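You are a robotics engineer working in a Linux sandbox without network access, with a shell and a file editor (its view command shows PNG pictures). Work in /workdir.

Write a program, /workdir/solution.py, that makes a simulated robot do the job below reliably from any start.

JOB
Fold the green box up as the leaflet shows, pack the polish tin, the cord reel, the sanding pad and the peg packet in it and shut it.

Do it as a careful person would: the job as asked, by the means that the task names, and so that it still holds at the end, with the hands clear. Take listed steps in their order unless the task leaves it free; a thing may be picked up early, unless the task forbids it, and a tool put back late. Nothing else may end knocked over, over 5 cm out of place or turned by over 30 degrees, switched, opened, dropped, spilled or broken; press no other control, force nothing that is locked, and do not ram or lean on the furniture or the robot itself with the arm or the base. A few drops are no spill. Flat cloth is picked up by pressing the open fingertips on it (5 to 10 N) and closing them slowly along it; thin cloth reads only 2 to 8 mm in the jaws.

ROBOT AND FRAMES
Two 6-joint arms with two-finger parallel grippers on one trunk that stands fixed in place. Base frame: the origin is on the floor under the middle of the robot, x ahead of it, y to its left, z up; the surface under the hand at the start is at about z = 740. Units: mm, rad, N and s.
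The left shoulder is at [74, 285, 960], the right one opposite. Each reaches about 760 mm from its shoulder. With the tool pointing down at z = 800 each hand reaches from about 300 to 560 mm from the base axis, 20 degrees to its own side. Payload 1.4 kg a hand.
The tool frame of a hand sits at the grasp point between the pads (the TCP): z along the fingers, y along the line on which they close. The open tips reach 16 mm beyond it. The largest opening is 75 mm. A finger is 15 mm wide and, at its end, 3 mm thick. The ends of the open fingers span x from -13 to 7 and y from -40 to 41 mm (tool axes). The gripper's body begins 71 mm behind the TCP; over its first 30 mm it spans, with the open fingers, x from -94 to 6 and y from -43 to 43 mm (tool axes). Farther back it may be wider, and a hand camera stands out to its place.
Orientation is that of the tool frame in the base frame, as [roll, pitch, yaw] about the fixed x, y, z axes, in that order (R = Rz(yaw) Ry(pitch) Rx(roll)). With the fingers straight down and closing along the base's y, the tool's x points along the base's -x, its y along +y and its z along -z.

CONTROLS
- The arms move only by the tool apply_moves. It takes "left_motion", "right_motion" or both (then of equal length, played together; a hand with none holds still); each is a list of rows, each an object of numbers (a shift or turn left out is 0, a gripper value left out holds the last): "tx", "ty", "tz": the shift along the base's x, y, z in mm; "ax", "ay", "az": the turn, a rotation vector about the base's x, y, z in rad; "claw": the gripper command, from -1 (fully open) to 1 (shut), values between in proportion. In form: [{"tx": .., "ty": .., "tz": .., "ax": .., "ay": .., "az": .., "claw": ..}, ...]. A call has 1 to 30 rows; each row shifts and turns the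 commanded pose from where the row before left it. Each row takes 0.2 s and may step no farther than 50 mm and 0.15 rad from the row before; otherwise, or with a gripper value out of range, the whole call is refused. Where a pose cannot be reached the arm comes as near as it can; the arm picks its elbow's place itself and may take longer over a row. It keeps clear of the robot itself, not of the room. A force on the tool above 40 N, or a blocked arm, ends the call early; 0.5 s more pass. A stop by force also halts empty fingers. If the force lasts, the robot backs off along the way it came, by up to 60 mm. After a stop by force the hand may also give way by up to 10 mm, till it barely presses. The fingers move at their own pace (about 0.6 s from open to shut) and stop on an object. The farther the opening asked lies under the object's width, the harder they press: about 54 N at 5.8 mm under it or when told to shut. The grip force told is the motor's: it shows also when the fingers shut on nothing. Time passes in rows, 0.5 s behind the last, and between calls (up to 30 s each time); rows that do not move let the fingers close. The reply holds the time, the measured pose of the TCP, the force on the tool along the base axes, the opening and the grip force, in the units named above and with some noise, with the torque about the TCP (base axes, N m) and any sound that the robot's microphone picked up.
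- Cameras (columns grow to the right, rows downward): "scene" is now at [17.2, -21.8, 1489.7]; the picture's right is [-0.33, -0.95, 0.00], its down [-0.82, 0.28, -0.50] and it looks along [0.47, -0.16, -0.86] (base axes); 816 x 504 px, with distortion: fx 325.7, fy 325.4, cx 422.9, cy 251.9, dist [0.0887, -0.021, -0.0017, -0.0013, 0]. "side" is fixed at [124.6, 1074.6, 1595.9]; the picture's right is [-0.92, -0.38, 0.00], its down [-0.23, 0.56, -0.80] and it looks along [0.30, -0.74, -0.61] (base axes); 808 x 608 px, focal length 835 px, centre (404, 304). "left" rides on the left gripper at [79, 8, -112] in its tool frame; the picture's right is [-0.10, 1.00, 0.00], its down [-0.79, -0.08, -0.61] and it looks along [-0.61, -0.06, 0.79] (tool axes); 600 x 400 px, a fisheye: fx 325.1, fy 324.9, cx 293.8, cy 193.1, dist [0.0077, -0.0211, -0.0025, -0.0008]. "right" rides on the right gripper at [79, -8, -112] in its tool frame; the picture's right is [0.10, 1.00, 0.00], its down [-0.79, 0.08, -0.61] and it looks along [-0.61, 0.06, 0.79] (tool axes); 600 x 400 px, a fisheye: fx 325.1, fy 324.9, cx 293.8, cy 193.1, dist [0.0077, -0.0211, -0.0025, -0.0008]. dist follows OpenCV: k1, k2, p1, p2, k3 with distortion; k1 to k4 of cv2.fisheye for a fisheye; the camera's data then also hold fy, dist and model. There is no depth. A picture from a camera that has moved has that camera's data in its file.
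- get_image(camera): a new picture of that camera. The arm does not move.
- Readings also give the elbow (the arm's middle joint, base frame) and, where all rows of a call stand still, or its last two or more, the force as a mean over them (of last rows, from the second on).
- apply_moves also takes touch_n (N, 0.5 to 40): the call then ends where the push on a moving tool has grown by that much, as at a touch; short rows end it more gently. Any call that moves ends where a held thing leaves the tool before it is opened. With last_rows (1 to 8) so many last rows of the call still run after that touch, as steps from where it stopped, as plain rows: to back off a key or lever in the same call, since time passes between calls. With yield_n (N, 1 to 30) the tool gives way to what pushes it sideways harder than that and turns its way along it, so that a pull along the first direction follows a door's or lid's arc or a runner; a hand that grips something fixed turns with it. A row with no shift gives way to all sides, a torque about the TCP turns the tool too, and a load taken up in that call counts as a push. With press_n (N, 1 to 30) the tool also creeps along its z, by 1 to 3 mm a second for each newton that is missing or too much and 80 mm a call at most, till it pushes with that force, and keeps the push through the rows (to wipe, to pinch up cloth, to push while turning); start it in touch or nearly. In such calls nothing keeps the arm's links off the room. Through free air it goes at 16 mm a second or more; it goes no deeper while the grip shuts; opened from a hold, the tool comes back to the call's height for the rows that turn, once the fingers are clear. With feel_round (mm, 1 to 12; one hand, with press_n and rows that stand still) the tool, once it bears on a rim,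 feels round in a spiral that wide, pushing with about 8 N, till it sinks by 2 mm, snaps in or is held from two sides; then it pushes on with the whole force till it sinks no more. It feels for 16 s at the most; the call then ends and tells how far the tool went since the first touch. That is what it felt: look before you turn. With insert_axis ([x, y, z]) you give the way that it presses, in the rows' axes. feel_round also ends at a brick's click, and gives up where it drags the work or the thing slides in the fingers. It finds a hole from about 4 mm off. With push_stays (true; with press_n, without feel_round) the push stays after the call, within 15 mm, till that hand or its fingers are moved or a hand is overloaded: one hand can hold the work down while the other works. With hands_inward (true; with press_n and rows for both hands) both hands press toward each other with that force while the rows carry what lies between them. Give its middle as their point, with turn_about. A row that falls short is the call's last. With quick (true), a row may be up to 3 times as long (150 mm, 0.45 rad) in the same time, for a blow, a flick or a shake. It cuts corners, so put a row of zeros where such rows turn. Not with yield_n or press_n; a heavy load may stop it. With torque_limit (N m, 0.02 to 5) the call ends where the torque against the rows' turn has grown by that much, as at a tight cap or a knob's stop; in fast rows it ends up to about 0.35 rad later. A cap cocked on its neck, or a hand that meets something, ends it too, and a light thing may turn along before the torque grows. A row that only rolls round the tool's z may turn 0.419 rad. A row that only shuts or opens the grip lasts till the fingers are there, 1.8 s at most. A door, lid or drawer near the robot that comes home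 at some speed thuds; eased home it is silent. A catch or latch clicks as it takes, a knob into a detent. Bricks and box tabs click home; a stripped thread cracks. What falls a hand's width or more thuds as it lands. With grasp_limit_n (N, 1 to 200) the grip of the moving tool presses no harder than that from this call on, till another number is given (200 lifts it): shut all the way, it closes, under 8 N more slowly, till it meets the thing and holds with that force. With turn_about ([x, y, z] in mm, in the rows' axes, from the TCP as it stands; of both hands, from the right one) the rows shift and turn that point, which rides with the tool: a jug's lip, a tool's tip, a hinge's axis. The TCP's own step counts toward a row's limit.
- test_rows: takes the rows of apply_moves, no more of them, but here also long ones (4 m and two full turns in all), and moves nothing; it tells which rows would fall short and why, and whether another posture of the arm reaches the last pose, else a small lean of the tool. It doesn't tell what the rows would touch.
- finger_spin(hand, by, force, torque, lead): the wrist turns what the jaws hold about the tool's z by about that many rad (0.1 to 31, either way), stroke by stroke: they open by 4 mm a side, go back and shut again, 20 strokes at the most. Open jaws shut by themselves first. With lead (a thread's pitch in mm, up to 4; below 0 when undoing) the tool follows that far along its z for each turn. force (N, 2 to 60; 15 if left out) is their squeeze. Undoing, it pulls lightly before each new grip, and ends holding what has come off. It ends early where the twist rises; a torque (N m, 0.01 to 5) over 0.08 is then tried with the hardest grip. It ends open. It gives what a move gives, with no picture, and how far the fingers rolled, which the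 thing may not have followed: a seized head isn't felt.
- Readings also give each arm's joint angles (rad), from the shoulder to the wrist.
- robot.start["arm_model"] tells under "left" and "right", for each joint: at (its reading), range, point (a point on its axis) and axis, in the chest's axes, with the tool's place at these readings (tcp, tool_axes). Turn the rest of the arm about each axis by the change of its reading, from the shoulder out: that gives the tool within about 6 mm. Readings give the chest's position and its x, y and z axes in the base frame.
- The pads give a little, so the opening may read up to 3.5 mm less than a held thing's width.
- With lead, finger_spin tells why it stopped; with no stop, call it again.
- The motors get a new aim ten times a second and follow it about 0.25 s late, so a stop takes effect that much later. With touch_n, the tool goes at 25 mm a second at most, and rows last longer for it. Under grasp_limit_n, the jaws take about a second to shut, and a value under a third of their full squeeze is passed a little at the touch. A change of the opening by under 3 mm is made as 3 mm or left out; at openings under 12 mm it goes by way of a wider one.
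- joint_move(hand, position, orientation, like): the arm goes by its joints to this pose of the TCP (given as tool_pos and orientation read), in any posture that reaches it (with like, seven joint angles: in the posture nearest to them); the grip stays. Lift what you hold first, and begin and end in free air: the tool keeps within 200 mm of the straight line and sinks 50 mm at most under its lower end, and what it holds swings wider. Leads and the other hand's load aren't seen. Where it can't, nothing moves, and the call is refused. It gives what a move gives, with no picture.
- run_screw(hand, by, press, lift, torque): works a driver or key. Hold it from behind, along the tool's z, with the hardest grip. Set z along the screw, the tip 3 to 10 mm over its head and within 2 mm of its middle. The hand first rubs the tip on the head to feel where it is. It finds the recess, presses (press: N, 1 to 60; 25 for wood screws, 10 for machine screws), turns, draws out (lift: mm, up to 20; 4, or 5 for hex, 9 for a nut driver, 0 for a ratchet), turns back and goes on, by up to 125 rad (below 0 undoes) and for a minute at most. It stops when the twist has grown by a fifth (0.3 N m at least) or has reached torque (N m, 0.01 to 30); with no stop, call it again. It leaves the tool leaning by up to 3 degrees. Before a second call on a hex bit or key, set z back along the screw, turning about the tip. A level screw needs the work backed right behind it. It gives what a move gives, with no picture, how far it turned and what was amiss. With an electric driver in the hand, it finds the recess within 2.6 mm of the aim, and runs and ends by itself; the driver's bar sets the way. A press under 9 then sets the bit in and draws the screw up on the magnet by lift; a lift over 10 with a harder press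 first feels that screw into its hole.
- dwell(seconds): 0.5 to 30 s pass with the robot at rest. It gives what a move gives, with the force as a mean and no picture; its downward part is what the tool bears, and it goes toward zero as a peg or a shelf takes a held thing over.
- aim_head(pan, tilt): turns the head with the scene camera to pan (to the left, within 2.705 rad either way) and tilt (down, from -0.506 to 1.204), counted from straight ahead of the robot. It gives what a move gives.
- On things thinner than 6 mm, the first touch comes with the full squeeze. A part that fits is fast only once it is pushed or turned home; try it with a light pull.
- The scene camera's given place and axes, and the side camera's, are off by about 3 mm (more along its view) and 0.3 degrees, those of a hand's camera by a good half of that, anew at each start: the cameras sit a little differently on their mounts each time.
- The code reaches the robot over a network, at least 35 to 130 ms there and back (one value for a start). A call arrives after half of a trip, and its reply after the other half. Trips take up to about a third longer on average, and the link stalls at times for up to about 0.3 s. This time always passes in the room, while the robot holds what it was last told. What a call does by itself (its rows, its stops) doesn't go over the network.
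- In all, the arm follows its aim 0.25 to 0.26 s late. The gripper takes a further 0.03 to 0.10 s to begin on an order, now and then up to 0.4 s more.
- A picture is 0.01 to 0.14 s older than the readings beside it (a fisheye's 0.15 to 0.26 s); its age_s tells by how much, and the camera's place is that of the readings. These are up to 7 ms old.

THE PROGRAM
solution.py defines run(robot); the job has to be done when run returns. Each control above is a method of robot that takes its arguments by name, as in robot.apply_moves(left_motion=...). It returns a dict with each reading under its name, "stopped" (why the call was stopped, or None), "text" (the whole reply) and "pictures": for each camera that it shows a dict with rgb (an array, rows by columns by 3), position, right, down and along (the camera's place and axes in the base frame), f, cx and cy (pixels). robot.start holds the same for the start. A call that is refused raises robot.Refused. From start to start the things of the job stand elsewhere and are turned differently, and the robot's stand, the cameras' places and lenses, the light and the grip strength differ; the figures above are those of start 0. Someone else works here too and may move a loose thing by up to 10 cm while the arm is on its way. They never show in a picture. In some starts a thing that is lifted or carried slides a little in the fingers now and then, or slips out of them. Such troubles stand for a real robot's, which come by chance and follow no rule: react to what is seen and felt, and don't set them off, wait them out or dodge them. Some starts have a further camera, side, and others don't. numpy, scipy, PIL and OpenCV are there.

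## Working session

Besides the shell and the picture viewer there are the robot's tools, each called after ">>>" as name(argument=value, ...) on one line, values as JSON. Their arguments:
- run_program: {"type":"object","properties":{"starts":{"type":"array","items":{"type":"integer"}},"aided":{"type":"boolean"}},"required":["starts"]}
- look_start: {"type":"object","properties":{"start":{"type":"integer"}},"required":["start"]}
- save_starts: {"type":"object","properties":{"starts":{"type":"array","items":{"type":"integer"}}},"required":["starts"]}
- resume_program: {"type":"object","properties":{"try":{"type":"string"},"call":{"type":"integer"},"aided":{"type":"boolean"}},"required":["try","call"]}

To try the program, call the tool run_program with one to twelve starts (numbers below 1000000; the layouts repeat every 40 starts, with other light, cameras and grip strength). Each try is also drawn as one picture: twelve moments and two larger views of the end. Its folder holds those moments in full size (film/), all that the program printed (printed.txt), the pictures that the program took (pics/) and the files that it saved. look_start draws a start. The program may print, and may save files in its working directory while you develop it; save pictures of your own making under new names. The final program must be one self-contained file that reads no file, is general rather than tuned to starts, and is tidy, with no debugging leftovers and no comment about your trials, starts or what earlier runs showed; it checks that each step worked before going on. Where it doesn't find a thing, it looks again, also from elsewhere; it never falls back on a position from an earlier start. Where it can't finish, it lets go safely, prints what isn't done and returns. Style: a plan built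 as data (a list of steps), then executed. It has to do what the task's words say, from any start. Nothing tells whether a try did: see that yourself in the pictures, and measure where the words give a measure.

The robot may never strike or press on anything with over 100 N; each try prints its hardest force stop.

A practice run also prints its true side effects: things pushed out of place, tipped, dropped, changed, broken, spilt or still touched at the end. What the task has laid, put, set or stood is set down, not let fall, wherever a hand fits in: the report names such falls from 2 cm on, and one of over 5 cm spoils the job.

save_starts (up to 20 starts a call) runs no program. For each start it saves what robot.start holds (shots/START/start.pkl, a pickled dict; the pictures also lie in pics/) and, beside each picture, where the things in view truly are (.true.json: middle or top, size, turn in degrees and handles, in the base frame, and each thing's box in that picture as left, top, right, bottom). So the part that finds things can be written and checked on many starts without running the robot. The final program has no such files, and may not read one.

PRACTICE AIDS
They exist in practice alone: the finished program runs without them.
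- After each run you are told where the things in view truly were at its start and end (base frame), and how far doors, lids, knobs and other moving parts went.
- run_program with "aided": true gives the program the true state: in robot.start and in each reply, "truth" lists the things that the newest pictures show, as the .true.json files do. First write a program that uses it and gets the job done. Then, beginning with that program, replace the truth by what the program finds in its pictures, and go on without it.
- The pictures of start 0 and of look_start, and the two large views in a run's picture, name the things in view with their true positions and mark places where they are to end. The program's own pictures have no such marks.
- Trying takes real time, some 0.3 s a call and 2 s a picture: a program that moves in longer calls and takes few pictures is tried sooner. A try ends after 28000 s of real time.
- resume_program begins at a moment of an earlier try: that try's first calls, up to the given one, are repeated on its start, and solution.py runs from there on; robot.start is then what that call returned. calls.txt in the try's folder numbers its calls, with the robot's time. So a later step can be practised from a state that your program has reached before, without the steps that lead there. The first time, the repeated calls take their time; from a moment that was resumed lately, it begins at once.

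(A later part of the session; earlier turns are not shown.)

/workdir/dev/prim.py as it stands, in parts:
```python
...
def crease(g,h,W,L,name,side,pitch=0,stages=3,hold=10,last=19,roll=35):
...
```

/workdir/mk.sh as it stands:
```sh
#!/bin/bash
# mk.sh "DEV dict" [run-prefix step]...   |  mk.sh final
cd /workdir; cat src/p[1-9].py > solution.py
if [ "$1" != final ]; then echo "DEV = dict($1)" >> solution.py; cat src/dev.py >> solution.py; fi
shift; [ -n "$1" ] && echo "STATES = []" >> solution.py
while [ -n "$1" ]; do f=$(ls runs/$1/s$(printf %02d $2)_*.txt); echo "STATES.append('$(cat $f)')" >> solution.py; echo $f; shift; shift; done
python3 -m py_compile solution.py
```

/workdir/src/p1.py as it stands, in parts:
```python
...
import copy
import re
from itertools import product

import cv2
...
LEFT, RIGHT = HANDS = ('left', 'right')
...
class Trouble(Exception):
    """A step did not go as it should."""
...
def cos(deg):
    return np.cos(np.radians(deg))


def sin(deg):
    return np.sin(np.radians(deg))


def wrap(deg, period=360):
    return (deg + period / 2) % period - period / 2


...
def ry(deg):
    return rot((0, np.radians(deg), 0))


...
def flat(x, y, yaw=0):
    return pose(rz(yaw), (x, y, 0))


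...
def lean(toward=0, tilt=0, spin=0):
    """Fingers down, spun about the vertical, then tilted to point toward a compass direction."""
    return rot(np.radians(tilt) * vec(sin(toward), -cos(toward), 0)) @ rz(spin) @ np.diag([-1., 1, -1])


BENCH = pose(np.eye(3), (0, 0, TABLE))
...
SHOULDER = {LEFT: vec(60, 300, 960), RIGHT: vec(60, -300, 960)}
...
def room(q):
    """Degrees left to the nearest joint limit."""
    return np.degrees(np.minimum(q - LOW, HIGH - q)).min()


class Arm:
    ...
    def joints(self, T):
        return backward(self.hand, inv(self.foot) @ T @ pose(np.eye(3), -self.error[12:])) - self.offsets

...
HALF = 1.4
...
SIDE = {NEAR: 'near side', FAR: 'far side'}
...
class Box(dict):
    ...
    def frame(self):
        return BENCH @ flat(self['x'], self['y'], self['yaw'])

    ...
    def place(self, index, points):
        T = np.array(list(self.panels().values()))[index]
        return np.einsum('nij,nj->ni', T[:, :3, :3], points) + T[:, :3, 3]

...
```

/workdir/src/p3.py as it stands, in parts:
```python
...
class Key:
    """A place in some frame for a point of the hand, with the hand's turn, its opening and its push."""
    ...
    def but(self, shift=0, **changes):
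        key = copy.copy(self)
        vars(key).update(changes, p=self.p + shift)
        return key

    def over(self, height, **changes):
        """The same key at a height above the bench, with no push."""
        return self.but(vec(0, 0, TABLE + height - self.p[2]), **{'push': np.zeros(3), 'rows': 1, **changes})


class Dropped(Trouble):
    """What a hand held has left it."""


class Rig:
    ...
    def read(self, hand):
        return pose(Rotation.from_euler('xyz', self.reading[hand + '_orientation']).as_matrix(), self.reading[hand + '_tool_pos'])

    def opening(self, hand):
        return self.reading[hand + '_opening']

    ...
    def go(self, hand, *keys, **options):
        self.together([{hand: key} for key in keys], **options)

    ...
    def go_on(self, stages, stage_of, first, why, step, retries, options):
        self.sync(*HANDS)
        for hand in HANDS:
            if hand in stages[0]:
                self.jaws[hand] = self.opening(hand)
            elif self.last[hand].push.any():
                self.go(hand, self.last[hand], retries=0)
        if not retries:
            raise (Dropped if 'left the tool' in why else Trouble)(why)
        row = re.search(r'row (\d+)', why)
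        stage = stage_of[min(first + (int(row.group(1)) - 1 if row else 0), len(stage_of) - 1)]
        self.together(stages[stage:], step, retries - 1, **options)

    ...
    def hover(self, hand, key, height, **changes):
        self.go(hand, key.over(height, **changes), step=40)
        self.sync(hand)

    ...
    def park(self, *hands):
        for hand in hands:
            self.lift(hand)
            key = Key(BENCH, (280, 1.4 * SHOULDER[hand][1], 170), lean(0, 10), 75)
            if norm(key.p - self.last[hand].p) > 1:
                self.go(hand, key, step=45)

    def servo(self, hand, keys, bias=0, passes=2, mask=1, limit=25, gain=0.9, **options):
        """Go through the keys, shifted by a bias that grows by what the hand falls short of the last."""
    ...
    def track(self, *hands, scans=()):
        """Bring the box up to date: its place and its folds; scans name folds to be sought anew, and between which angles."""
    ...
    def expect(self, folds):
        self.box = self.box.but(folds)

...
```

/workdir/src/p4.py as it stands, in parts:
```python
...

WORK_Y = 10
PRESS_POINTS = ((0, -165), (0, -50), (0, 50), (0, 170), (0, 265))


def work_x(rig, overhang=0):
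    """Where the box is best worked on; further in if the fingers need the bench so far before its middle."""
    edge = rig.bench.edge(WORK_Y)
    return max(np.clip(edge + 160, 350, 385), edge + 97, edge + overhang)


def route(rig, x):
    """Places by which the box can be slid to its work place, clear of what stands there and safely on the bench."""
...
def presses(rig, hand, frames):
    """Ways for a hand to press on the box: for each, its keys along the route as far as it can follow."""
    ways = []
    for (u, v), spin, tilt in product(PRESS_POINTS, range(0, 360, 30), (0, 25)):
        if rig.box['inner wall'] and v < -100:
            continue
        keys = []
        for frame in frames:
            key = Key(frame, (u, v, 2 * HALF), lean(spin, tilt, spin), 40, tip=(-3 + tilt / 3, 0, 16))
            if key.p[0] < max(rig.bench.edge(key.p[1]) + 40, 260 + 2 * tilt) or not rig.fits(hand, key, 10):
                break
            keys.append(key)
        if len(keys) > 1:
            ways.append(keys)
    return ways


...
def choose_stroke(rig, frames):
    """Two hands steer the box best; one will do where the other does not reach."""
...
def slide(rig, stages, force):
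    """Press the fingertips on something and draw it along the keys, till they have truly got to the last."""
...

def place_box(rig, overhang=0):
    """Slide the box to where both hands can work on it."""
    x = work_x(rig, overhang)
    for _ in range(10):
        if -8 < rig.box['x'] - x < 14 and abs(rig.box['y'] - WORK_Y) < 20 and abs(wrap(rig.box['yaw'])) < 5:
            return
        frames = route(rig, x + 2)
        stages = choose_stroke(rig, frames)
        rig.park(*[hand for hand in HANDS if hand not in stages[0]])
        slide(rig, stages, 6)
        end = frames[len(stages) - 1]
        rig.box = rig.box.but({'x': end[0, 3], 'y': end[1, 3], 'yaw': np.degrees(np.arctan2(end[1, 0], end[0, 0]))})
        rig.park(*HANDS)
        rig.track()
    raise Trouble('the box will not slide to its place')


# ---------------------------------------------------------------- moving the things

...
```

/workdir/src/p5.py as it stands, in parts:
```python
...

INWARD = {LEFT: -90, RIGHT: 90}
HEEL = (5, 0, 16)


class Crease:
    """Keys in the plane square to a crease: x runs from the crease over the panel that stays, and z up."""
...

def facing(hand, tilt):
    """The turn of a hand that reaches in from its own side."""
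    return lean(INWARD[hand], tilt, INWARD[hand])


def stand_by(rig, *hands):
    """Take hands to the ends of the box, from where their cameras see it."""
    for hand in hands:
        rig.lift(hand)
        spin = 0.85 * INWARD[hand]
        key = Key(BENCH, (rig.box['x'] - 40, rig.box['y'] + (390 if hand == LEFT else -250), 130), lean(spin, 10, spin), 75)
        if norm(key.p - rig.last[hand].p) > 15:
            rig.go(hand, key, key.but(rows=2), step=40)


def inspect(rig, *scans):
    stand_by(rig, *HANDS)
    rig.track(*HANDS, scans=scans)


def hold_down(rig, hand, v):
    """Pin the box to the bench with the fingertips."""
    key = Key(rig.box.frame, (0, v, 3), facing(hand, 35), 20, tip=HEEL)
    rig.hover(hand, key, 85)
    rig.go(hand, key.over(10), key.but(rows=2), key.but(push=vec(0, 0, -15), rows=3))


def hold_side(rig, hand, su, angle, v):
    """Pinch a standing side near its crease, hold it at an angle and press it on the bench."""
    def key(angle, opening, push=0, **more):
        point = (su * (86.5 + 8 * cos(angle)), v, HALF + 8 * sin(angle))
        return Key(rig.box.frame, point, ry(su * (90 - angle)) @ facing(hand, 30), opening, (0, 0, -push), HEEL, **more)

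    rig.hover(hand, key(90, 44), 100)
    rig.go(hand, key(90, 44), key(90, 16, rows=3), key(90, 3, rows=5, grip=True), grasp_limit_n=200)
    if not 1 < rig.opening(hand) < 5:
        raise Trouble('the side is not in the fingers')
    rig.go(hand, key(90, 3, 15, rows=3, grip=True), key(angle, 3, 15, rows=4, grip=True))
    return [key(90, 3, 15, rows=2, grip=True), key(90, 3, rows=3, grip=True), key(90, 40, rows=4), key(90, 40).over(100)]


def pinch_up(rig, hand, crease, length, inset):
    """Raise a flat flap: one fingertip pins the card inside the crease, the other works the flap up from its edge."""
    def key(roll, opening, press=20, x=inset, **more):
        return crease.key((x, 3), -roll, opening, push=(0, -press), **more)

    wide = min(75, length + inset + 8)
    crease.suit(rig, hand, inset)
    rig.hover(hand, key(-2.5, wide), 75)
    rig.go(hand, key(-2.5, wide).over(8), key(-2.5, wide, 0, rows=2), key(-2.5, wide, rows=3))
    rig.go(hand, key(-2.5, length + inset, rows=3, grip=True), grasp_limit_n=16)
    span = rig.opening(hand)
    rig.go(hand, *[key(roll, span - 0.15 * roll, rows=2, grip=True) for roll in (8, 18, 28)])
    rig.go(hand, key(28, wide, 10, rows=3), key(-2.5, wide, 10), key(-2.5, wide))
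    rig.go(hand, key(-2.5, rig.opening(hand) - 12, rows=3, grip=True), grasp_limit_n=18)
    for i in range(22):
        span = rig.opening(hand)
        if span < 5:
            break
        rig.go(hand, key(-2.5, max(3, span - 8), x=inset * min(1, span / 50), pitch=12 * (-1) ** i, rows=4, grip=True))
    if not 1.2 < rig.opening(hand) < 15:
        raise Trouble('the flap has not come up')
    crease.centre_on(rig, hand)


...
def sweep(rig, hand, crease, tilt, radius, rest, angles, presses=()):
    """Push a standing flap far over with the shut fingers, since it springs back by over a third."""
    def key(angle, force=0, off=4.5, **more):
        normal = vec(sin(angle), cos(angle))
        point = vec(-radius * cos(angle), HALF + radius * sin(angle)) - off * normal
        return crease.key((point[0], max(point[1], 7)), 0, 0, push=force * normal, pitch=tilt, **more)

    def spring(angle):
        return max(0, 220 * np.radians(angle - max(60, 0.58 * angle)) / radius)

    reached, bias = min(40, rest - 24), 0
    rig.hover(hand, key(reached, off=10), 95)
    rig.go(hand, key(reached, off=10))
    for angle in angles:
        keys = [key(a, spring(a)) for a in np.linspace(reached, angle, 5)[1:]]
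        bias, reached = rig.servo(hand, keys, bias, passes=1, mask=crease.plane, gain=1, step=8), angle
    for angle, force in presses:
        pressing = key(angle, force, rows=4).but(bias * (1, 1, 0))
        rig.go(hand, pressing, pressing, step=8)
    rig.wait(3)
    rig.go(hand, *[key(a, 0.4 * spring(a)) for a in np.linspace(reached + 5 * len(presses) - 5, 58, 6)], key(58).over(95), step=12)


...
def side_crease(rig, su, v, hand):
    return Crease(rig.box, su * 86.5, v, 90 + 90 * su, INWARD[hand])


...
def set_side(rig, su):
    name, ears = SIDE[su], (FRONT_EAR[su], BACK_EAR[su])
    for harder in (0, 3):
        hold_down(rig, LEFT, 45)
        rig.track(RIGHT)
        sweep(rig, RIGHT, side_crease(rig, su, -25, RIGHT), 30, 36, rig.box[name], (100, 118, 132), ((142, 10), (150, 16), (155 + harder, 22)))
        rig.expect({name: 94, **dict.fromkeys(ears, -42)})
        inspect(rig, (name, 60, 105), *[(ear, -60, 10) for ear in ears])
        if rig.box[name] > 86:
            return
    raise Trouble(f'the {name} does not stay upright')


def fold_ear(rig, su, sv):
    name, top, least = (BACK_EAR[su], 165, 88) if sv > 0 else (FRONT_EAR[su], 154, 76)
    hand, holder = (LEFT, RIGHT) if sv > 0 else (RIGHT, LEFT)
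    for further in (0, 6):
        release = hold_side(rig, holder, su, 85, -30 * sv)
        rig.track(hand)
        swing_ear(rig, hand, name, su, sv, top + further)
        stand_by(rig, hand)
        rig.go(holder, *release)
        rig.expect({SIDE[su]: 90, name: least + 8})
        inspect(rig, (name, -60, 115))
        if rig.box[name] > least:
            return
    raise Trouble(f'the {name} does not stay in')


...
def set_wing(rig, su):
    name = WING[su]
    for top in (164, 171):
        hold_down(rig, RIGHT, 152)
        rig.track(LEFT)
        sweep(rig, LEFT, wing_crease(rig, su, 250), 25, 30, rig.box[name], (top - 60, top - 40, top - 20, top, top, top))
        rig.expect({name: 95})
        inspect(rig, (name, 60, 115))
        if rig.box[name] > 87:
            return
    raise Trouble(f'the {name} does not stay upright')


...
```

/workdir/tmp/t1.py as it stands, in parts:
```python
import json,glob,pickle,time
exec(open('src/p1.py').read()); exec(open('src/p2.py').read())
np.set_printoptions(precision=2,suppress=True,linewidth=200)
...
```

```bash
cd /workdir; python3 - <<'E'
s=open('src/p4.py').read()
s=s.replace("np.clip(edge + 160, 350, 385)","np.clip(edge + 160, 368, 385)")
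s=s.replace("""        if rig.box['inner wall'] and v < -100:
            continue
""","")
a=s.index("def place_box"); b=s.index("# ---------------------------------------------------------------- moving the things")
s=s[:a]+'''def facing(hand, tilt):
    """The turn of a hand that reaches in from its own side."""
    return lean(INWARD[hand], tilt, INWARD[hand])


def side_key(frame, hand, su, v, opening, angle=90, push=0, **more):
    """A key for the fingers astride a standing side, near its crease."""
    point = (su * (86.5 + 8 * cos(angle)), v, HALF + 8 * sin(angle))
    return Key(frame, point, ry(su * (90 - angle)) @ facing(hand, 30), opening, (0, 0, -push), HEEL, **more)


def take_side(rig, hand, su, v):
    def key(opening, **more):
        return side_key(rig.box.frame, hand, su, v, opening, **more)

    rig.hover(hand, key(58), 100)
    rig.go(hand, key(58), key(16, rows=4), key(3, rows=5, grip=True), grasp_limit_n=200)
    if not 1 < rig.opening(hand) < 5:
        raise Trouble('the side is not in the fingers')


def tow(rig, frame):
    """Take the box by a standing side and bring it to another place."""
    def ease(way):
        return min(room(rig.arms[way[0]].joints(side_key(T, *way, 3).over(z).pose)) for T in (rig.box.frame, frame) for z in (9, 100))

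    way = max(((hand, su, np.sign(SHOULDER[hand][1]) * 20) for hand in HANDS for su in SIDE if rig.box[SIDE[su]] > 45), key=ease)
    hand = way[0]
    rig.park(*[other for other in HANDS if other != hand])
    take_side(rig, *way)
    bias = rig.servo(hand, [side_key(frame, *way, 3, rows=5, grip=True)], mask=np.diag([1, 1, 0]), step=12)
    rig.go(hand, *[key.but(bias) for key in (side_key(frame, *way, 50, rows=5), side_key(frame, *way, 50).over(100))])
    return frame


def drag(rig, x):
    """Slide the flat blank along its route, as far as one stroke goes."""
    frames = route(rig, x)
    stages = choose_stroke(rig, frames)
    rig.park(*[hand for hand in HANDS if hand not in stages[0]])
    slide(rig, stages, 6)
    return frames[len(stages) - 1]


def place_box(rig, overhang=0):
    """Bring the box to where both hands can work on it."""
    x = work_x(rig, overhang)
    for _ in range(10):
        if -8 < rig.box['x'] - x < 14 and abs(rig.box['y'] - WORK_Y) < 20 and abs(wrap(rig.box['yaw'])) < 6:
            return
        end = tow(rig, BENCH @ flat(x, WORK_Y)) if max(rig.box[side] for side in SIDE.values()) > 45 else drag(rig, x + 2)
        rig.expect({'x': end[0, 3], 'y': end[1, 3], 'yaw': np.degrees(np.arctan2(end[1, 0], end[0, 0]))})
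        rig.park(*HANDS)
        rig.track()
    raise Trouble('the box will not go to its place')


'''+s[b:]
s=s.replace("WORK_Y = 10\n","WORK_Y = 10\nINWARD = {LEFT: -90, RIGHT: 90}\nHEEL = (5, 0, 16)\n")
open('src/p4.py','w').write(s)

s=open('src/p5.py').read()
s=s.replace("INWARD = {LEFT: -90, RIGHT: 90}\nHEEL = (5, 0, 16)\n\n\n","")
a=s.index("def facing"); b=s.index("def stand_by"); s=s[:a]+s[b:]
a=s.index("def hold_side"); b=s.index("def pinch_up")
s=s[:a]+'''def hold_side(rig, hand, su, angle, v):
    """Pinch a standing side, hold it at an angle and press it on the bench; gives the keys that let it go."""
    def key(opening, *how, **more):
        return side_key(rig.box.frame, hand, su, v, opening, *how, **more)

    take_side(rig, hand, su, v)
    rig.go(hand, key(3, 90, 15, rows=3, grip=True), key(3, angle, 15, rows=4, grip=True))
    return [key(3, 90, 15, rows=2, grip=True), key(3, rows=3, grip=True), key(40, rows=4), key(40).over(100)]


'''+s[b:]
s=s.replace("""        pressing = key(angle, force, rows=4).but(bias * (1, 1, 0))
        rig.go(hand, pressing, pressing, step=8)
""","""        pressing = key(angle, rows=4).but(bias * (0.6, 0.6, 0), push=crease.frame[:3, :3] @ (0.25 * force, 0, -force))
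        with suppress(Stopped):
            rig.go(hand, pressing, pressing, step=8, retries=0)
""")
s=s.replace("((142, 10), (150, 16), (155 + harder, 22))","((142, 9), (150, 15), (155, 20 + harder))")
s=s.replace("""        hold_down(rig, LEFT, 45)
        rig.track(RIGHT)
        sweep(rig, RIGHT, side_crease(rig, su, -25, RIGHT)""","""        place_box(rig)
        hold_down(rig, LEFT, 58)
        rig.track(RIGHT)
        sweep(rig, RIGHT, side_crease(rig, su, -28, RIGHT)""")
s=s.replace("""        hold_down(rig, RIGHT, 152)""","""        place_box(rig)
        hold_down(rig, RIGHT, 152)""")
s=s.replace("""    for further in (0, 6):
        release""","""    for further in (0, 6):
        place_box(rig)
        release""")
open('src/p5.py','w').write(s)
s=open('src/p3.py').read()
s=s.replace('''class Dropped(Trouble):
    """What a hand held has left it."""
''','''class Stopped(Trouble):
    """The robot has ended a move early."""
''').replace("raise (Dropped if 'left the tool' in why else Trouble)(why)","raise Stopped(why)")
open('src/p3.py','w').write(s)
s=open('src/p1.py').read()
s=s.replace("import re\n","import re\nfrom contextlib import suppress\n")
open('src/p1.py','w').write(s)
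E
grep -n "Dropped" src/*.py; ./mk.sh "save=1,cheat=1,trace=('set_aside','drag','tow','draw_nearer','roll_front','raise_lid','push_lid_over')"; sed -i 's/for a in ((340.*$/for a in ((360,-10,4),(360,30,-4),(399,30,4),(399,-10,-4),(421,10,0)): trial(*a)/' tmp/fake.py; python3 tmp/fake.py
```

```text
(360, -10, 4) time 618
(360, 30, -4) time 617
(399, 30, 4) time 621
(399, -10, -4) time 620
     ('raise the far side', 'l') -4.6 joint 2 [66. 40. 75.]
(421, 10, 0) time 622
     ('raise the far side', 'l') -4.6 joint 2 [66. 40. 75.]
```

>>> run_program(starts=[0,8,4,24,7], aided=true)

```text
start 0: the program ran to its end; ended at 915 s after 512 calls; force stops 0; side effects: none; picture: runs/065_start0/film.png
truly, at the start (base frame, mm): green box middle [491.0, 34.0, 741.0], turned 16.0 degrees; polish tin middle [300.0, -296.0, 750.0], turned -79.0 degrees; green box inside top [491.0, 36.0, 743.0], turned 16.0 degrees; cord reel middle [340.0, -143.0, 751.0], turned 71.0 degrees; sanding pad middle [564.0, -209.0, 750.0], turned -50.0 degrees; peg packet middle [408.0, -226.0, 750.0], turned 135.0 degrees; green box left side middle [385.0, 3.0, 741.0], turned to 0.0 degrees (shut 90.0, open 0.0); green box left back ear middle [354.0, 109.0, 741.0], turned to 0.0 degrees (shut 90.0, open 0.0); green box left front ear middle [417.0, -105.0, 741.0], turned to -0.0 degrees (shut 90.0, open 0.0); green box left lid wing middle [333.0, 216.0, 741.0], turned to 0.0 degrees (shut 90.0, open 0.0); green box back wall middle [460.0, 141.0, 741.0], turned to -0.0 degrees (shut 90.0, open 0.0); green box inner wall middle [538.0, -124.0, 741.0], turned to 0.0 degrees (shut 90.0, open 0.0); green box wall top middle [530.0, -98.0, 741.0], turned to -0.0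 degrees (shut 90.0, open 0.0); green box front wall middle [523.0, -72.0, 741.0], turned to -0.0 degrees (shut 90.0, open 0.0); green box lid middle [430.0, 242.0, 741.0], turned to 0.0 degrees (shut 90.0, open 0.0); green box right side middle [597.0, 66.0, 741.0], turned to 0.0 degrees (shut 90.0, open 0.0)
truly, at the end (base frame, mm): green box middle [364.0, 5.0, 741.0], turned -6.0 degrees; polish tin middle [430.0, -338.0, 750.0], turned -79.0 degrees; green box inside top [364.0, 7.0, 743.0], turned -6.0 degrees; cord reel middle [433.0, -425.0, 751.0], turned 70.0 degrees; sanding pad middle [519.0, -335.0, 750.0], turned -2.0 degrees; peg packet middle [355.0, -382.0, 750.0], turned -180.0 degrees; green box inner wall middle [347.0, -159.0, 742.0], turned to 0.0 degrees (shut 90.0, open 0.0); green box lid flap middle [395.0, 321.0, 742.0], turned to 0.0 degrees (shut 90.0, open 0.0); green box wall top middle [350.0, -132.0, 742.0], turned to -0.1 degrees (shut 90.0, open 0.0); green box front wall middle [353.0, -105.0, 742.0], turned to 0.2 degrees (shut 90.0, open 0.0); green box left front ear middle [256.0, -97.0, 763.0], turned to -0.0 degrees (shut 90.0, open 0.0); green box right front ear middle [443.0, -116.0, 765.0], turned to -1.2 degrees (shut 90.0, open 0.0); green box left lid wing middle [285.0, 234.0, 742.0], turned to 0.2 degrees (shut 90.0, open 0.0); green box lid middle [385.0, 220.0, 742.0], turned to -0.3 degrees (shut 90.0, open 0.0); green box right lid wing middle [486.0, 214.0, 742.0], turned to 0.2 degrees (shut 90.0, open 0.0); green box left side middle [267.0, 15.0, 763.0], turned to 63.8 degrees (shut 90.0, open 0.0)
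truly, parts that move: green box left side turns from 90 (shut) to 0 (open) degrees: 0 at the start, 0 to 113.7 on the way, 63.8 at the end; green box left back ear turns from 90 (shut) to 0 (open) degrees: 0 at the start, -1.4 to 0.3 on the way, 0.1 at the end; green box left front ear turns from 90 (shut) to 0 (open) degrees: -0 at the start, -0 to -0 on the way, -0 at the end; green box left lid wing turns from 90 (shut) to 0 (open) degrees: 0 at the start, 0 to 0.3 on the way, 0.2 at the end; green box back wall turns from 90 (shut) to 0 (open) degrees: -0 at the start, -0.3 to 4.6 on the way, 0.2 at the end; green box inner wall turns from 90 (shut) to 0 (open) degrees: 0 at the start, 0 to 0.1 on the way, 0 at the end; green box wall top turns from 90 (shut) to 0 (open) degrees: -0 at the start, -0.1 to -0 on the way, -0.1 at the end; green box front wall turns from 90 (shut) to 0 (open) degrees: -0 at the start, -0 to 0.4 on the way, 0.2 at the end

start 8: the program ran to its end; ended at 902 s after 513 calls; force stops 0; side effects: none; picture: runs/065_start8/film.png
truly, at the start (base frame, mm): green box middle [384.0, -27.0, 741.0], turned 3.0 degrees; polish tin middle [382.0, -286.0, 750.0], turned 178.0 degrees; green box inside top [384.0, -25.0, 743.0], turned 3.0 degrees; cord reel middle [547.0, -278.0, 751.0], turned 79.0 degrees; sanding pad middle [291.0, -368.0, 750.0], turned -25.0 degrees; peg packet middle [245.0, -227.0, 750.0], turned 78.0 degrees; green box left side middle [274.0, -32.0, 741.0], turned to 0.0 degrees (shut 90.0, open 0.0); green box left back ear middle [269.0, 78.0, 741.0], turned to 0.0 degrees (shut 90.0, open 0.0); green box left front ear middle [280.0, -145.0, 741.0], turned to -0.0 degrees (shut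 90.0, open 0.0); green box back wall middle [379.0, 84.0, 741.0], turned to -0.0 degrees (shut 90.0, open 0.0); green box front wall middle [390.0, -138.0, 741.0], turned to -0.0 degrees (shut 90.0, open 0.0); green box wall top middle [391.0, -165.0, 741.0], turned to -0.0 degrees (shut 90.0, open 0.0); green box left lid wing middle [273.0, 187.0, 741.0], turned to 0.0 degrees (shut 90.0, open 0.0); green box inner wall middle [393.0, -192.0, 741.0], turned to 0.0 degrees (shut 90.0, open 0.0); green box right side middle [495.0, -21.0, 741.0], turned to 0.0 degrees (shut 90.0, open 0.0); green box lid middle [374.0, 189.0, 741.0], turned to 0.0 degrees (shut 90.0, open 0.0)
truly, at the end (base frame, mm): green box middle [355.0, 10.0, 741.0], turned -5.0 degrees; polish tin middle [429.0, -450.0, 750.0], turned 179.0 degrees; green box inside top [355.0, 12.0, 743.0], turned -5.0 degrees; cord reel middle [520.0, -329.0, 751.0], turned 80.0 degrees; sanding pad middle [291.0, -368.0, 750.0], turned -25.0 degrees; peg packet middle [420.0, -361.0, 750.0], turned 1.0 degrees; green box inner wall middle [340.0, -154.0, 742.0], turned to -0.0 degrees (shut 90.0, open 0.0); green box lid flap middle [383.0, 326.0, 742.0], turned to 0.0 degrees (shut 90.0, open 0.0); green box wall top middle [343.0, -128.0, 742.0], turned to -0.0 degrees (shut 90.0, open 0.0); green box front wall middle [345.0, -100.0, 742.0], turned to 0.1 degrees (shut 90.0, open 0.0); green box left front ear middle [248.0, -93.0, 763.0], turned to -0.0 degrees (shut 90.0, open 0.0); green box right front ear middle [436.0, -110.0, 765.0], turned to -1.2 degrees (shut 90.0, open 0.0); green box left lid wing middle [274.0, 238.0, 742.0], turned to 0.2 degrees (shut 90.0, open 0.0); green box lid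 middle [374.0, 226.0, 742.0], turned to -0.3 degrees (shut 90.0, open 0.0); green box right lid wing middle [475.0, 220.0, 742.0], turned to 0.1 degrees (shut 90.0, open 0.0); green box left side middle [258.0, 19.0, 763.0], turned to 63.9 degrees (shut 90.0, open 0.0)
truly, parts that move: green box left side turns from 90 (shut) to 0 (open) degrees: 0 at the start, 0 to 113.7 on the way, 63.9 at the end; green box left back ear turns from 90 (shut) to 0 (open) degrees: 0 at the start, -2.2 to 0.2 on the way, -0.5 at the end; green box left front ear turns from 90 (shut) to 0 (open) degrees: -0 at the start, -0 to -0 on the way, -0 at the end; green box back wall turns from 90 (shut) to 0 (open) degrees: -0 at the start, -0.3 to 2.6 on the way, 0.2 at the end; green box front wall turns from 90 (shut) to 0 (open) degrees: -0 at the start, -0 to 0.4 on the way, 0.1 at the end; green box wall top turns from 90 (shut) to 0 (open) degrees: -0 at the start, -0.1 to -0 on the way, -0 at the end; green box left lid wing turns from 90 (shut) to 0 (open) degrees: 0 at the start, 0 to 0.3 on the way, 0.2 at the end; green box inner wall turns from 90 (shut) to 0 (open) degrees: 0 at the start, 0 to 0 on the way, -0 at the end

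start 4: the program ran to its end; ended at 472 s after 293 calls; force stops 0; side effects: kit box is still touched; picture: runs/065_start4/film.png
truly, at the start (base frame, mm): green box middle [446.0, 99.0, 741.0], turned 24.0 degrees; polish tin middle [434.0, -201.0, 750.0], turned -57.0 degrees; green box inside top [445.0, 101.0, 743.0], turned 24.0 degrees; cord reel middle [648.0, -217.0, 751.0], turned -11.0 degrees; sanding pad middle [558.0, -149.0, 750.0], turned -65.0 degrees; peg packet middle [492.0, -350.0, 750.0], turned 159.0 degrees; green box left back ear middle [301.0, 156.0, 741.0], turned to 0.0 degrees (shut 90.0, open 0.0); green box left side middle [345.0, 55.0, 741.0], turned to 0.0 degrees (shut 90.0, open 0.0); green box left lid wing middle [266.0, 260.0, 741.0], turned to 0.0 degrees (shut 90.0, open 0.0); green box back wall middle [402.0, 201.0, 741.0], turned to -0.0 degrees (shut 90.0, open 0.0); green box left front ear middle [390.0, -48.0, 741.0], turned to -0.0 degrees (shut 90.0, open 0.0); green box lid middle [359.0, 297.0, 741.0], turned to -0.0 degrees (shut 90.0, open 0.0); green box front wall middle [490.0, -2.0, 741.0], turned to -0.0 degrees (shut 90.0, open 0.0); green box wall top middle [501.0, -27.0, 741.0], turned to -0.0 degrees (shut 90.0, open 0.0); green box right back ear middle [503.0, 244.0, 741.0], turned to 0.0 degrees (shut 90.0, open 0.0); green box inner wall middle [512.0, -52.0, 741.0], turned to -0.0 degrees (shut 90.0, open 0.0)
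truly, at the end (base frame, mm): green box middle [388.0, 10.0, 741.0], turned 1.0 degrees; polish tin middle [441.0, -410.0, 750.0], turned -57.0 degrees; green box inside top [388.0, 12.0, 743.0], turned 1.0 degrees; cord reel middle [590.0, -333.0, 751.0], turned -10.0 degrees; sanding pad middle [502.0, -467.0, 750.0], turned 1.0 degrees; peg packet middle [492.0, -350.0, 750.0], turned 159.0 degrees; green box right side middle [498.0, 11.0, 742.0], turned to 1.3 degrees (shut 90.0, open 0.0); green box right back ear middle [497.0, 122.0, 742.0], turned to 0.8 degrees (shut 90.0, open 0.0); green box back wall middle [386.0, 121.0, 741.0], turned to 0.2 degrees (shut 90.0, open 0.0); green box right front ear middle [500.0, -101.0, 742.0], turned to 0.5 degrees (shut 90.0, open 0.0); green box right lid wing middle [485.0, 231.0, 742.0], turned to 0.2 degrees (shut 90.0, open 0.0); green box front wall middle [389.0, -101.0, 742.0], turned to 0.2 degrees (shut 90.0, open 0.0); green box lid middle [385.0, 226.0, 742.0], turned to -0.1 degrees (shut 90.0, open 0.0); green box left side middle [291.0, 9.0, 763.0], turned to 65.1 degrees (shut 90.0, open 0.0); green box left back ear middle [290.0, 119.0, 763.0], turned to 0.1 degrees (shut 90.0, open 0.0); green box wall top middle [389.0, -128.0, 742.0], turned to -0.1 degrees (shut 90.0, open 0.0)
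truly, parts that move: green box left back ear turns from 90 (shut) to 0 (open) degrees: 0 at the start, 0 to 0.2 on the way, 0.1 at the end; green box left side turns from 90 (shut) to 0 (open) degrees: 0 at the start, 0 to 116 on the way, 65.1 at the end; green box left lid wing turns from 90 (shut) to 0 (open) degrees: 0 at the start, 0 to 0.5 on the way, 0.5 at the end; green box back wall turns from 90 (shut) to 0 (open) degrees: -0 at the start, -0.7 to 0.3 on the way, 0.2 at the end; green box left front ear turns from 90 (shut) to 0 (open) degrees: -0 at the start, -0 to 0.2 on the way, 0.2 at the end; green box lid turns from 90 (shut) to 0 (open) degrees: -0 at the start, -0.3 to -0 on the way, -0.1 at the end; green box front wall turns from 90 (shut) to 0 (open) degrees: -0 at the start, -0 to 0.5 on the way, 0.2 at the end; green box wall top turns from 90 (shut) to 0 (open) degrees: -0 at the start, -0.2 to -0 on the way, -0.1 at the end

start 24: the program ran to its end; ended at 70 s after 70 calls; force stops 0; side effects: none; picture: runs/065_start24/film.png
truly, at the start (base frame, mm): green box middle [472.0, 317.0, 741.0], turned 171.0 degrees; polish tin middle [256.0, 90.0, 750.0], turned -178.0 degrees; green box inside top [472.0, 315.0, 743.0], turned 171.0 degrees; cord reel middle [423.0, -244.0, 751.0], turned -179.0 degrees; sanding pad middle [314.0, -87.0, 750.0], turned -56.0 degrees; peg packet middle [487.0, -91.0, 750.0], turned -105.0 degrees; green box right back ear middle [346.0, 225.0, 741.0], turned to 0.0 degrees (shut 90.0, open 0.0); green box lid flap middle [424.0, 3.0, 741.0], turned to 0.0 degrees (shut 90.0, open 0.0); green box right side middle [363.0, 334.0, 741.0], turned to 0.0 degrees (shut 90.0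, open 0.0); green box right lid wing middle [339.0, 115.0, 741.0], turned to 0.0 degrees (shut 90.0, open 0.0); green box back wall middle [455.0, 207.0, 741.0], turned to -0.0 degrees (shut 90.0, open 0.0); green box lid middle [439.0, 103.0, 741.0], turned to 0.0 degrees (shut 90.0, open 0.0); green box right front ear middle [380.0, 445.0, 741.0], turned to -0.0 degrees (shut 90.0, open 0.0); green box front wall middle [489.0, 426.0, 741.0], turned to -0.0 degrees (shut 90.0, open 0.0); green box left lid wing middle [538.0, 85.0, 741.0], turned to 0.0 degrees (shut 90.0, open 0.0); green box left back ear middle [564.0, 191.0, 741.0], turned to 0.0 degrees (shut 90.0, open 0.0)
truly, at the end (base frame, mm): green box middle [472.0, 317.0, 741.0], turned 171.0 degrees; polish tin middle [256.0, 90.0, 750.0], turned -178.0 degrees; green box inside top [472.0, 315.0, 743.0], turned 171.0 degrees; cord reel middle [423.0, -244.0, 751.0], turned -179.0 degrees; sanding pad middle [269.0, -164.0, 750.0], turned -52.0 degrees; peg packet middle [487.0, -91.0, 750.0], turned -105.0 degrees; green box right front ear middle [380.0, 445.0, 741.0], turned to -0.0 degrees (shut 90.0, open 0.0); green box right side middle [363.0, 334.0, 741.0], turned to 0.0 degrees (shut 90.0, open 0.0); green box right back ear middle [346.0, 225.0, 741.0], turned to 0.0 degrees (shut 90.0, open 0.0); green box front wall middle [489.0, 426.0, 741.0], turned to -0.0 degrees (shut 90.0, open 0.0); green box wall top middle [493.0, 453.0, 741.0], turned to -0.0 degrees (shut 90.0, open 0.0); green box inner wall middle [497.0, 480.0, 741.0], turned to 0.0 degrees (shut 90.0, open 0.0); green box back wall middle [455.0, 207.0, 741.0], turned to -0.0 degrees (shut 90.0, open 0.0); green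 work shorts middle [452.0, -564.0, 768.0], its own corners (two of the hem, then the upper outer ends) [[509.0, -510.0, 741.0], [490.0, -659.0, 741.0], [444.0, -599.0, 764.0], [387.0, -426.0, 742.0]], the middle of its top edge [455.0, -485.0, 766.0], 22% lying open; green box right lid wing middle [339.0, 115.0, 741.0], turned to 0.0 degrees (shut 90.0, open 0.0); green box lid flap middle [424.0, 3.0, 741.0], turned to 0.0 degrees (shut 90.0, open 0.0)
truly, parts that move: green box right back ear turns from 90 (shut) to 0 (open) degrees: 0 at the start, 0 to 0 on the way, 0 at the end; green box lid flap turns from 90 (shut) to 0 (open) degrees: 0 at the start, 0 to 0 on the way, 0 at the end; green box right side turns from 90 (shut) to 0 (open) degrees: 0 at the start, 0 to 0 on the way, 0 at the end; green box right lid wing turns from 90 (shut) to 0 (open) degrees: 0 at the start, 0 to 0 on the way, 0 at the end; green box back wall turns from 90 (shut) to 0 (open) degrees: -0 at the start, -0 to -0 on the way, -0 at the end; green box lid turns from 90 (shut) to 0 (open) degrees: 0 at the start, 0 to 0 on the way, 0 at the end; green box right front ear turns from 90 (shut) to 0 (open) degrees: -0 at the start, -0 to -0 on the way, -0 at the end; green box front wall turns from 90 (shut) to 0 (open) degrees: -0 at the start, -0 to -0 on the way, -0 at the end

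start 7: the program ran to its end; ended at 989 s after 551 calls; force stops 0; side effects: none; picture: runs/065_start7/film.png
truly, at the start (base frame, mm): green box middle [526.0, 235.0, 741.0], turned 20.0 degrees; polish tin middle [445.0, -45.0, 750.0], turned -152.0 degrees; green box inside top [526.0, 237.0, 743.0], turned 20.0 degrees; cord reel middle [365.0, -15.0, 751.0], turned -171.0 degrees; sanding pad middle [579.0, -75.0, 750.0], turned -37.0 degrees; peg packet middle [648.0, -225.0, 750.0], turned 85.0 degrees; green box left side middle [422.0, 198.0, 741.0], turned to 0.0 degrees (shut 90.0, open 0.0); green box left back ear middle [385.0, 302.0, 741.0], turned to 0.0 degrees (shut 90.0, open 0.0); green box left front ear middle [460.0, 92.0, 741.0], turned to -0.0 degrees (shut 90.0, open 0.0); green box back wall middle [489.0, 340.0, 741.0], turned to -0.0 degrees (shut 90.0, open 0.0); green box left lid wing middle [358.0, 408.0, 741.0], turned to 0.0 degrees (shut 90.0, open 0.0); green box front wall middle [563.0, 131.0, 741.0], turned to -0.0 degrees (shut 90.0, open 0.0); green box lid middle [454.0, 439.0, 741.0], turned to 0.0 degrees (shut 90.0, open 0.0); green box wall top middle [572.0, 105.0, 741.0], turned to -0.0 degrees (shut 90.0, open 0.0); green box inner wall middle [582.0, 80.0, 741.0], turned to 0.0 degrees (shut 90.0, open 0.0); green box right side middle [630.0, 272.0, 741.0], turned to 0.0 degrees (shut 90.0, open 0.0)
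truly, at the end (base frame, mm): green box middle [370.0, 8.0, 741.0], turned -4.0 degrees; polish tin middle [519.0, -341.0, 750.0], turned -151.0 degrees; green box inside top [370.0, 10.0, 743.0], turned -4.0 degrees; cord reel middle [434.0, -341.0, 751.0], turned -172.0 degrees; sanding pad middle [609.0, -340.0, 750.0], turned 1.0 degrees; peg packet middle [648.0, -225.0, 750.0], turned 85.0 degrees; green box inner wall middle [358.0, -157.0, 742.0], turned to 0.1 degrees (shut 90.0, open 0.0); green box lid flap middle [393.0, 325.0, 742.0], turned to 0.0 degrees (shut 90.0, open 0.0); green box wall top middle [360.0, -130.0, 742.0], turned to -0.1 degrees (shut 90.0, open 0.0); green box left front ear middle [265.0, -97.0, 763.0], turned to 0.1 degrees (shut 90.0, open 0.0); green box front wall middle [362.0, -102.0, 742.0], turned to 0.2 degrees (shut 90.0, open 0.0); green box right front ear middle [453.0, -111.0, 765.0], turned to -1.2 degrees (shut 90.0, open 0.0); green box left lid wing middle [286.0, 234.0, 742.0], turned to 0.1 degrees (shut 90.0, open 0.0); green box lid middle [386.0, 224.0, 742.0], turned to -0.2 degrees (shut 90.0, open 0.0); green box right lid wing middle [486.0, 220.0, 742.0], turned to 0.2 degrees (shut 90.0, open 0.0); green box left side middle [273.0, 15.0, 763.0], turned to 64.4 degrees (shut 90.0, open 0.0)
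truly, parts that move: green box left side turns from 90 (shut) to 0 (open) degrees: 0 at the start, 0 to 114.6 on the way, 64.4 at the end; green box left back ear turns from 90 (shut) to 0 (open) degrees: 0 at the start, 0 to 0.2 on the way, 0.1 at the end; green box left front ear turns from 90 (shut) to 0 (open) degrees: -0 at the start, -0 to 0.2 on the way, 0.1 at the end; green box back wall turns from 90 (shut) to 0 (open) degrees: -0 at the start, -1.2 to 0.4 on the way, 0.1 at the end; green box left lid wing turns from 90 (shut) to 0 (open) degrees: 0 at the start, 0 to 0.2 on the way, 0.1 at the end; green box front wall turns from 90 (shut) to 0 (open) degrees: -0 at the start, -0 to 0.9 on the way, 0.2 at the end; green box lid turns from 90 (shut) to 0 (open) degrees: 0 at the start, -0.4 to 0 on the way, -0.2 at the end; green box wall top turns from 90 (shut) to 0 (open) degrees: -0 at the start, -0.2 to -0 on the way, -0.1 at the end
```

```bash
cd /workdir; for s in 0 4 24; do echo "## $s"; cut -c1-200 runs/065_start$s/out.txt | grep -v ' spot \| cal ' | awk '/=== 5|=== 2 /{p=1} p' | head -42; done; grep -h "real=" runs/065_start7/out.txt; awk '/^\[2[4-9][0-9]\]/' runs/065_start8/moves.txt | cut -c1-130 | head -30
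```

```text
## 0
[41] === 2 clear the way t=53 real=88
[42]   set_aside polish tin
[53]   set_aside cord reel
[65]   set_aside peg packet
[77]   set_aside sanding pad
[88] === 3 slide the blank to its place t=131 real=214
[88]   drag 394
[99]   track  at 440,11,8 err -1.5,3.6,0.1  sh=0.76
[99]   drag 394
[110]   track  at 420,8,5 err 0.3,4.1,-0.1  sh=0.99
[110]   drag 394
[122]   track  at 404,5,2 err -0.2,4.1,-0.2  sh=0.99
[122] === 4 calibrate t=201 real=319
[123]   track  at 404,5,2 err -0.1,4.2,-0.1  sh=0.99
[189]   track  at 404,5,2 err 0.7,3.3,-0.1  sh=0.99
[189] === 5 raise the near side t=273 real=436
[194]   track lr at 404,5,2 err 1.0,2.8,-0.1  sh=0.88
[222]   TROUBLE the flap has not come up
[227]   track  at 402,5,2 err 0.3,3.0,-0.1  sh=0.99
[232]   track lr at 402,5,2 err 0.6,2.7,-0.1  sh=0.89
[256]   track lr at 409,16,3 err 1.0,2.5,-0.4 ns=64 sh=0.89
[256] === 6 raise the far side t=387 real=613
[259]   track lr at 409,16,3 err 0.9,2.5,-0.4  sh=0.89
[259]   tow
[268]   track  at 391,8,0 err 0.6,2.6,0.4  sh=0.98
[303]   track lr at 389,9,0 err 1.0,2.5,-0.5 fs=66(-67) sh=0.82
[303] === 7 set the far side upright t=479 real=741
[307]   track r at 389,9,0 err 1.1,2.9,-0.4  sh=0.87
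[315]   TEXT stopped in row 9 (right hand): the arm was blocked
[325]   track lr at 377,9,-3 err 1.0,2.7,0.1 fs=80 sh=0.90
[329]   track r at 377,9,-3 err 1.0,2.1,0.1  sh=0.93
[337]   TEXT stopped in row 11 (right hand): the arm was blocked (hand on something outside)
[347]   track lr at 360,10,-7 err 1.3,2.5,0.0  sh=0.81
[347]   TROUBLE the far side does not stay upright
[350]   track  at 360,10,-7 err 1.0,3.0,-0.1  sh=0.99
[350]   tow
[358]   track  at 391,8,1 err 0.2,3.4,0.4  sh=0.98
[362]   track r at 391,8,1 err -0.1,2.6,0.4  sh=0.84
[370]   TEXT stopped in row 9 (right hand): the arm was blocked (hand on something outside)
[380]   track lr at 376,7,-3 err 1.0,3.2,0.3  sh=0.88
[384]   track r at 376,7,-3 err 0.9,2.6,0.3  sh=0.92
[392]   TEXT stopped in row 11 (right hand): the arm was blocked
## 4
[41] === 2 clear the way t=53 real=88
[42]   set_aside polish tin
[53]   set_aside sanding pad
[65]   set_aside cord reel
[77] === 3 slide the blank to its place t=113 real=186
[77]   drag 442
[88]   track  at 447,20,4 err 1.4,4.5,0.4  sh=0.98
[88] === 4 calibrate t=139 real=224
[89]   track  at 447,20,4 err 1.4,4.6,0.4  sh=0.98
[154]   track  at 447,20,4 err 1.5,3.5,0.5  sh=0.98
[154] === 5 raise the near side t=209 real=336
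[159]   track lr at 447,20,4 err 1.4,3.2,0.3  sh=0.80
[182]   track lr at 444,23,4 err 1.2,2.6,0.1 ns=66 sh=0.85
[182] === 6 raise the far side t=261 real=426
[185]   track lr at 444,23,4 err 1.1,2.6,0.1 ns=66(+5) sh=0.86
[185]   tow
[194]   track  at 390,7,1 err 1.3,3.6,-0.3  sh=0.98
[215]   TROUBLE the flap has not come up
[220]   track  at 396,8,1 err 1.5,2.7,-0.2  sh=0.98
[225]   track lr at 396,8,1 err 1.1,2.4,-0.4  sh=0.86
[245]   TROUBLE the flap has not come up
[250]   track  at 403,8,1 err 0.8,2.9,-0.0  sh=0.98
[255]   track lr at 403,8,1 err 0.7,2.6,-0.1  sh=0.89
[255]   tow
[264]   track  at 392,6,1 err 1.0,2.6,-0.1  sh=0.98
[292]   TROUBLE the flap has not come up
[293]   TEXT left hand out of reach: row 4 (row 4: the arm can't take that pose from this posture; short by 5.0 mm and 0.0 rad)
[293] FAILED raise the far side a place is out of reach
## 24
[41] === 2 clear the way t=51 real=91
[42]   set_aside sanding pad
[45]   TROUBLE the sanding pad has moved
[49]   track  at 472,317,171 err 2.0,-1.1,0.0  sh=0.98
[50]   set_aside sanding pad
[65]   TROUBLE the sanding pad has moved
[68]   TEXT right hand out of reach: row 6 (row 6: the arm would meet the robot's body; short by 11.0 mm and 0.035 rad)
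[70]   TEXT right hand out of reach: row 1 (row 1: the arm would meet the robot's body; short by 31.0 mm and 0.105 rad)
[70] FAILED clear the way a place is out of reach
[0] === 0 find the blank t=0 real=0
[4] === 1 calibrate roughly t=4 real=7
[35] === 2 clear the way t=46 real=77
[71] === 3 slide the blank to its place t=109 real=181
[96] === 4 calibrate t=158 real=261
[163] === 5 raise the near side t=226 real=367
[242] === 6 raise the far side t=360 real=584
[325] === 7 set the far side upright t=508 real=789
[240] L 14 at [-90 412 170] miss [ 8.7  4.3 11.1] push [0 0 0] F [ 0 -2 -2] lag [ 0  0 -3  1  0  0] 14 o 72.9 
[241] R 1 at [ -94 -428  170] miss [ 2.4 -1.9 -0.6] push [0 0 0] F [ 0 -1  0] lag [ 0  1 -1  0  0  0] 3 o 72.6 
[243] L 14 at [-40 390 130] miss [ 3.4 -0.   4.7] push [0 0 0] F [0 0 0] lag [ 0  0 -1  1  0  0] 6 o 72.9 
[244] R 14 at [ -40 -250  130] miss [ 1.4 -1.6 -0.2] push [0 0 0] F [-2  0 -1] lag [ 0  0  0  0  0 -1] 2 o 72.6 
[248] L 10 at [66 40 75] miss [ 2.  -0.2  1.2] push [0 0 0] F [-6  4  0] lag [ 0  0 -1  0  0 -1] 2 o 72.9 
[249] L 10 at [66 40  3] miss [ 1.5 -1.4 -1. ] push [  0   0 -20] F [-4  1 24] lag [ 0  7  2 -3  1  2] 74 o 72.6 
[250] L 3 at [66 40  3] miss [-2.6 -0.3 -0.9] push [  0   0 -20] F [ 2  0 23] lag [ 0  7  3 -3  1  1] 75 o 66.6 
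[251] L 6 at [66 40  3] miss [-3.1 -2.2 -0.4] push [  0   0 -20] F [-3  2 25] lag [ 0  7  4  6 -3 -2] 110 o 58.5 
[252] L 10 at [66 40  3] miss [-8.5  1.  -1.1] push [  0   0 -20] F [ 0  0 21] lag [ 0  7  3 -2  1  1] 78 o 74.4 
[253] L 3 at [66 40  3] miss [-7.4  1.2 -1.2] push [  0   0 -20] F [ 3  0 22] lag [ 0  7  4 -2  2  1] 78 o 59.1 
[254] L 4 at [66 40  3] miss [-12.    0.5  -2.7] push [  0   0 -20] F [ 2  1 23] lag [0 7 4 1 4 1] 88 o 53.7 
[255] L 4 at [66 40  3] miss [-16.4   3.5   0.7] push [  0   0 -20] F [-2  2 22] lag [-1  6  4 -2 -1  2] 78 o 47.7 
[256] L 4 at [67 40  3] miss [-14.8   1.3  -2.9] push [  0   0 -20] F [-1  3 24] lag [-1  7  4  2  4  1] 91 o 37.2 
[257] L 4 at [72 40  3] miss [-10.2   3.9   1. ] push [  0   0 -20] F [ 0  2 22] lag [ 0  7  3 -2 -2  1] 76 o 22.5 
[258] L 4 at [78 40  3] miss [-2.2  0.6 -2. ] push [  0   0 -20] F [ 1  0 24] lag [0 7 4 1 4 1] 87 o 2.7 
[259] L 3 at [80 39  3] miss [-7.6  1.2 -2.4] push [ 0  0 -8] F [-3  5 10] lag [-1  3  2  1  1  0] 38 o 2.7 
[260] L 6 at [80 39  4] miss [-6.   0.8 -1.3] push [ 0  0 -8] F [ 3 -1 10] lag [ 0  2  2  4 -2 -1] 53 o 3.0 
[262] L 4 at [80 39  4] miss [-7.9  0.5 -1.7] push [ 0  0 -5] F [-3  2  8] lag [ 0  2  1  1 -1  0] 26 o 2.7 
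[263] L 9 at [80 39 75] miss [ 3.2 -0.3  7.6] push [0 0 0] F [ 0 -1 -2] lag [ 0 -1 -1  1  0  1] 8 o 40.2 
[264] L 5 at [ 80  39 110] miss [3.  1.  7.7] push [0 0 0] F [ 6 -4  1] lag [ 0  0 -1  1  0  0] 8 o 40.2 
[265] L 12 at [-40 390 130] miss [2.2 0.3 5.9] push [0 0 0] F [-1  1  0] lag [ 0  0 -1  1  0  0] 6 o 75.0 
[269] L 9 at [ 0 58 85] miss [ 3.9 -1.   1.9] push [0 0 0] F [-2  2  1] lag [ 0  0 -1  0  0  0] 4 o 19.8 
[270] L 9 at [ 0 58  3] miss [-2.2 -0.4  0.4] push [  0   0 -15] F [-1  2 18] lag [0 4 3 2 3 0] 58 o 19.5 
[273] l 0 at [ 0 58  3] miss [-2.1 -0.2  0.5] push [  0   0 -15] F [-2  2 17] lag [0 4 3 2 3 0] 58 o 19.5 
[273] R 7 at [121 -28  95] miss [-1.  -2.2 -1.7] push [0 0 0] F [3 1 1] lag [0 0 1 0 0 0] 3 o 0.0 
[274] l 0 at [ 0 58  3] miss [-2.1 -0.1  0.5] push [  0   0 -15] F [-1  2 17] lag [0 4 3 2 3 0] 58 o 19.5 
[274] R 4 at [121 -28  17] miss [ 0.1  0.8 -0.1] push [0 0 0] F [0 0 1] lag [0 0 0 0 0 0] 1 o 0.0 
[275] l 0 at [ 0 58  3] miss [-1.9 -0.   0.5] push [  0   0 -15] F [-2  3 17] lag [0 4 3 2 4 0] 58 o 19.5 
[275] R 10 at [ 85 -28  38] miss [3.  0.9 8.3] push [-4  0 -1] F [ 1 -2  1] lag [1 0 0 5 2 1] 26 o 0.0 
[276] l 0 at [ 0 58  3] miss [-1.7  0.2  0.5] push [  0   0 -15] F [-2  3 16] lag [0 4 3 2 4 0] 58 o 19.5 
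```

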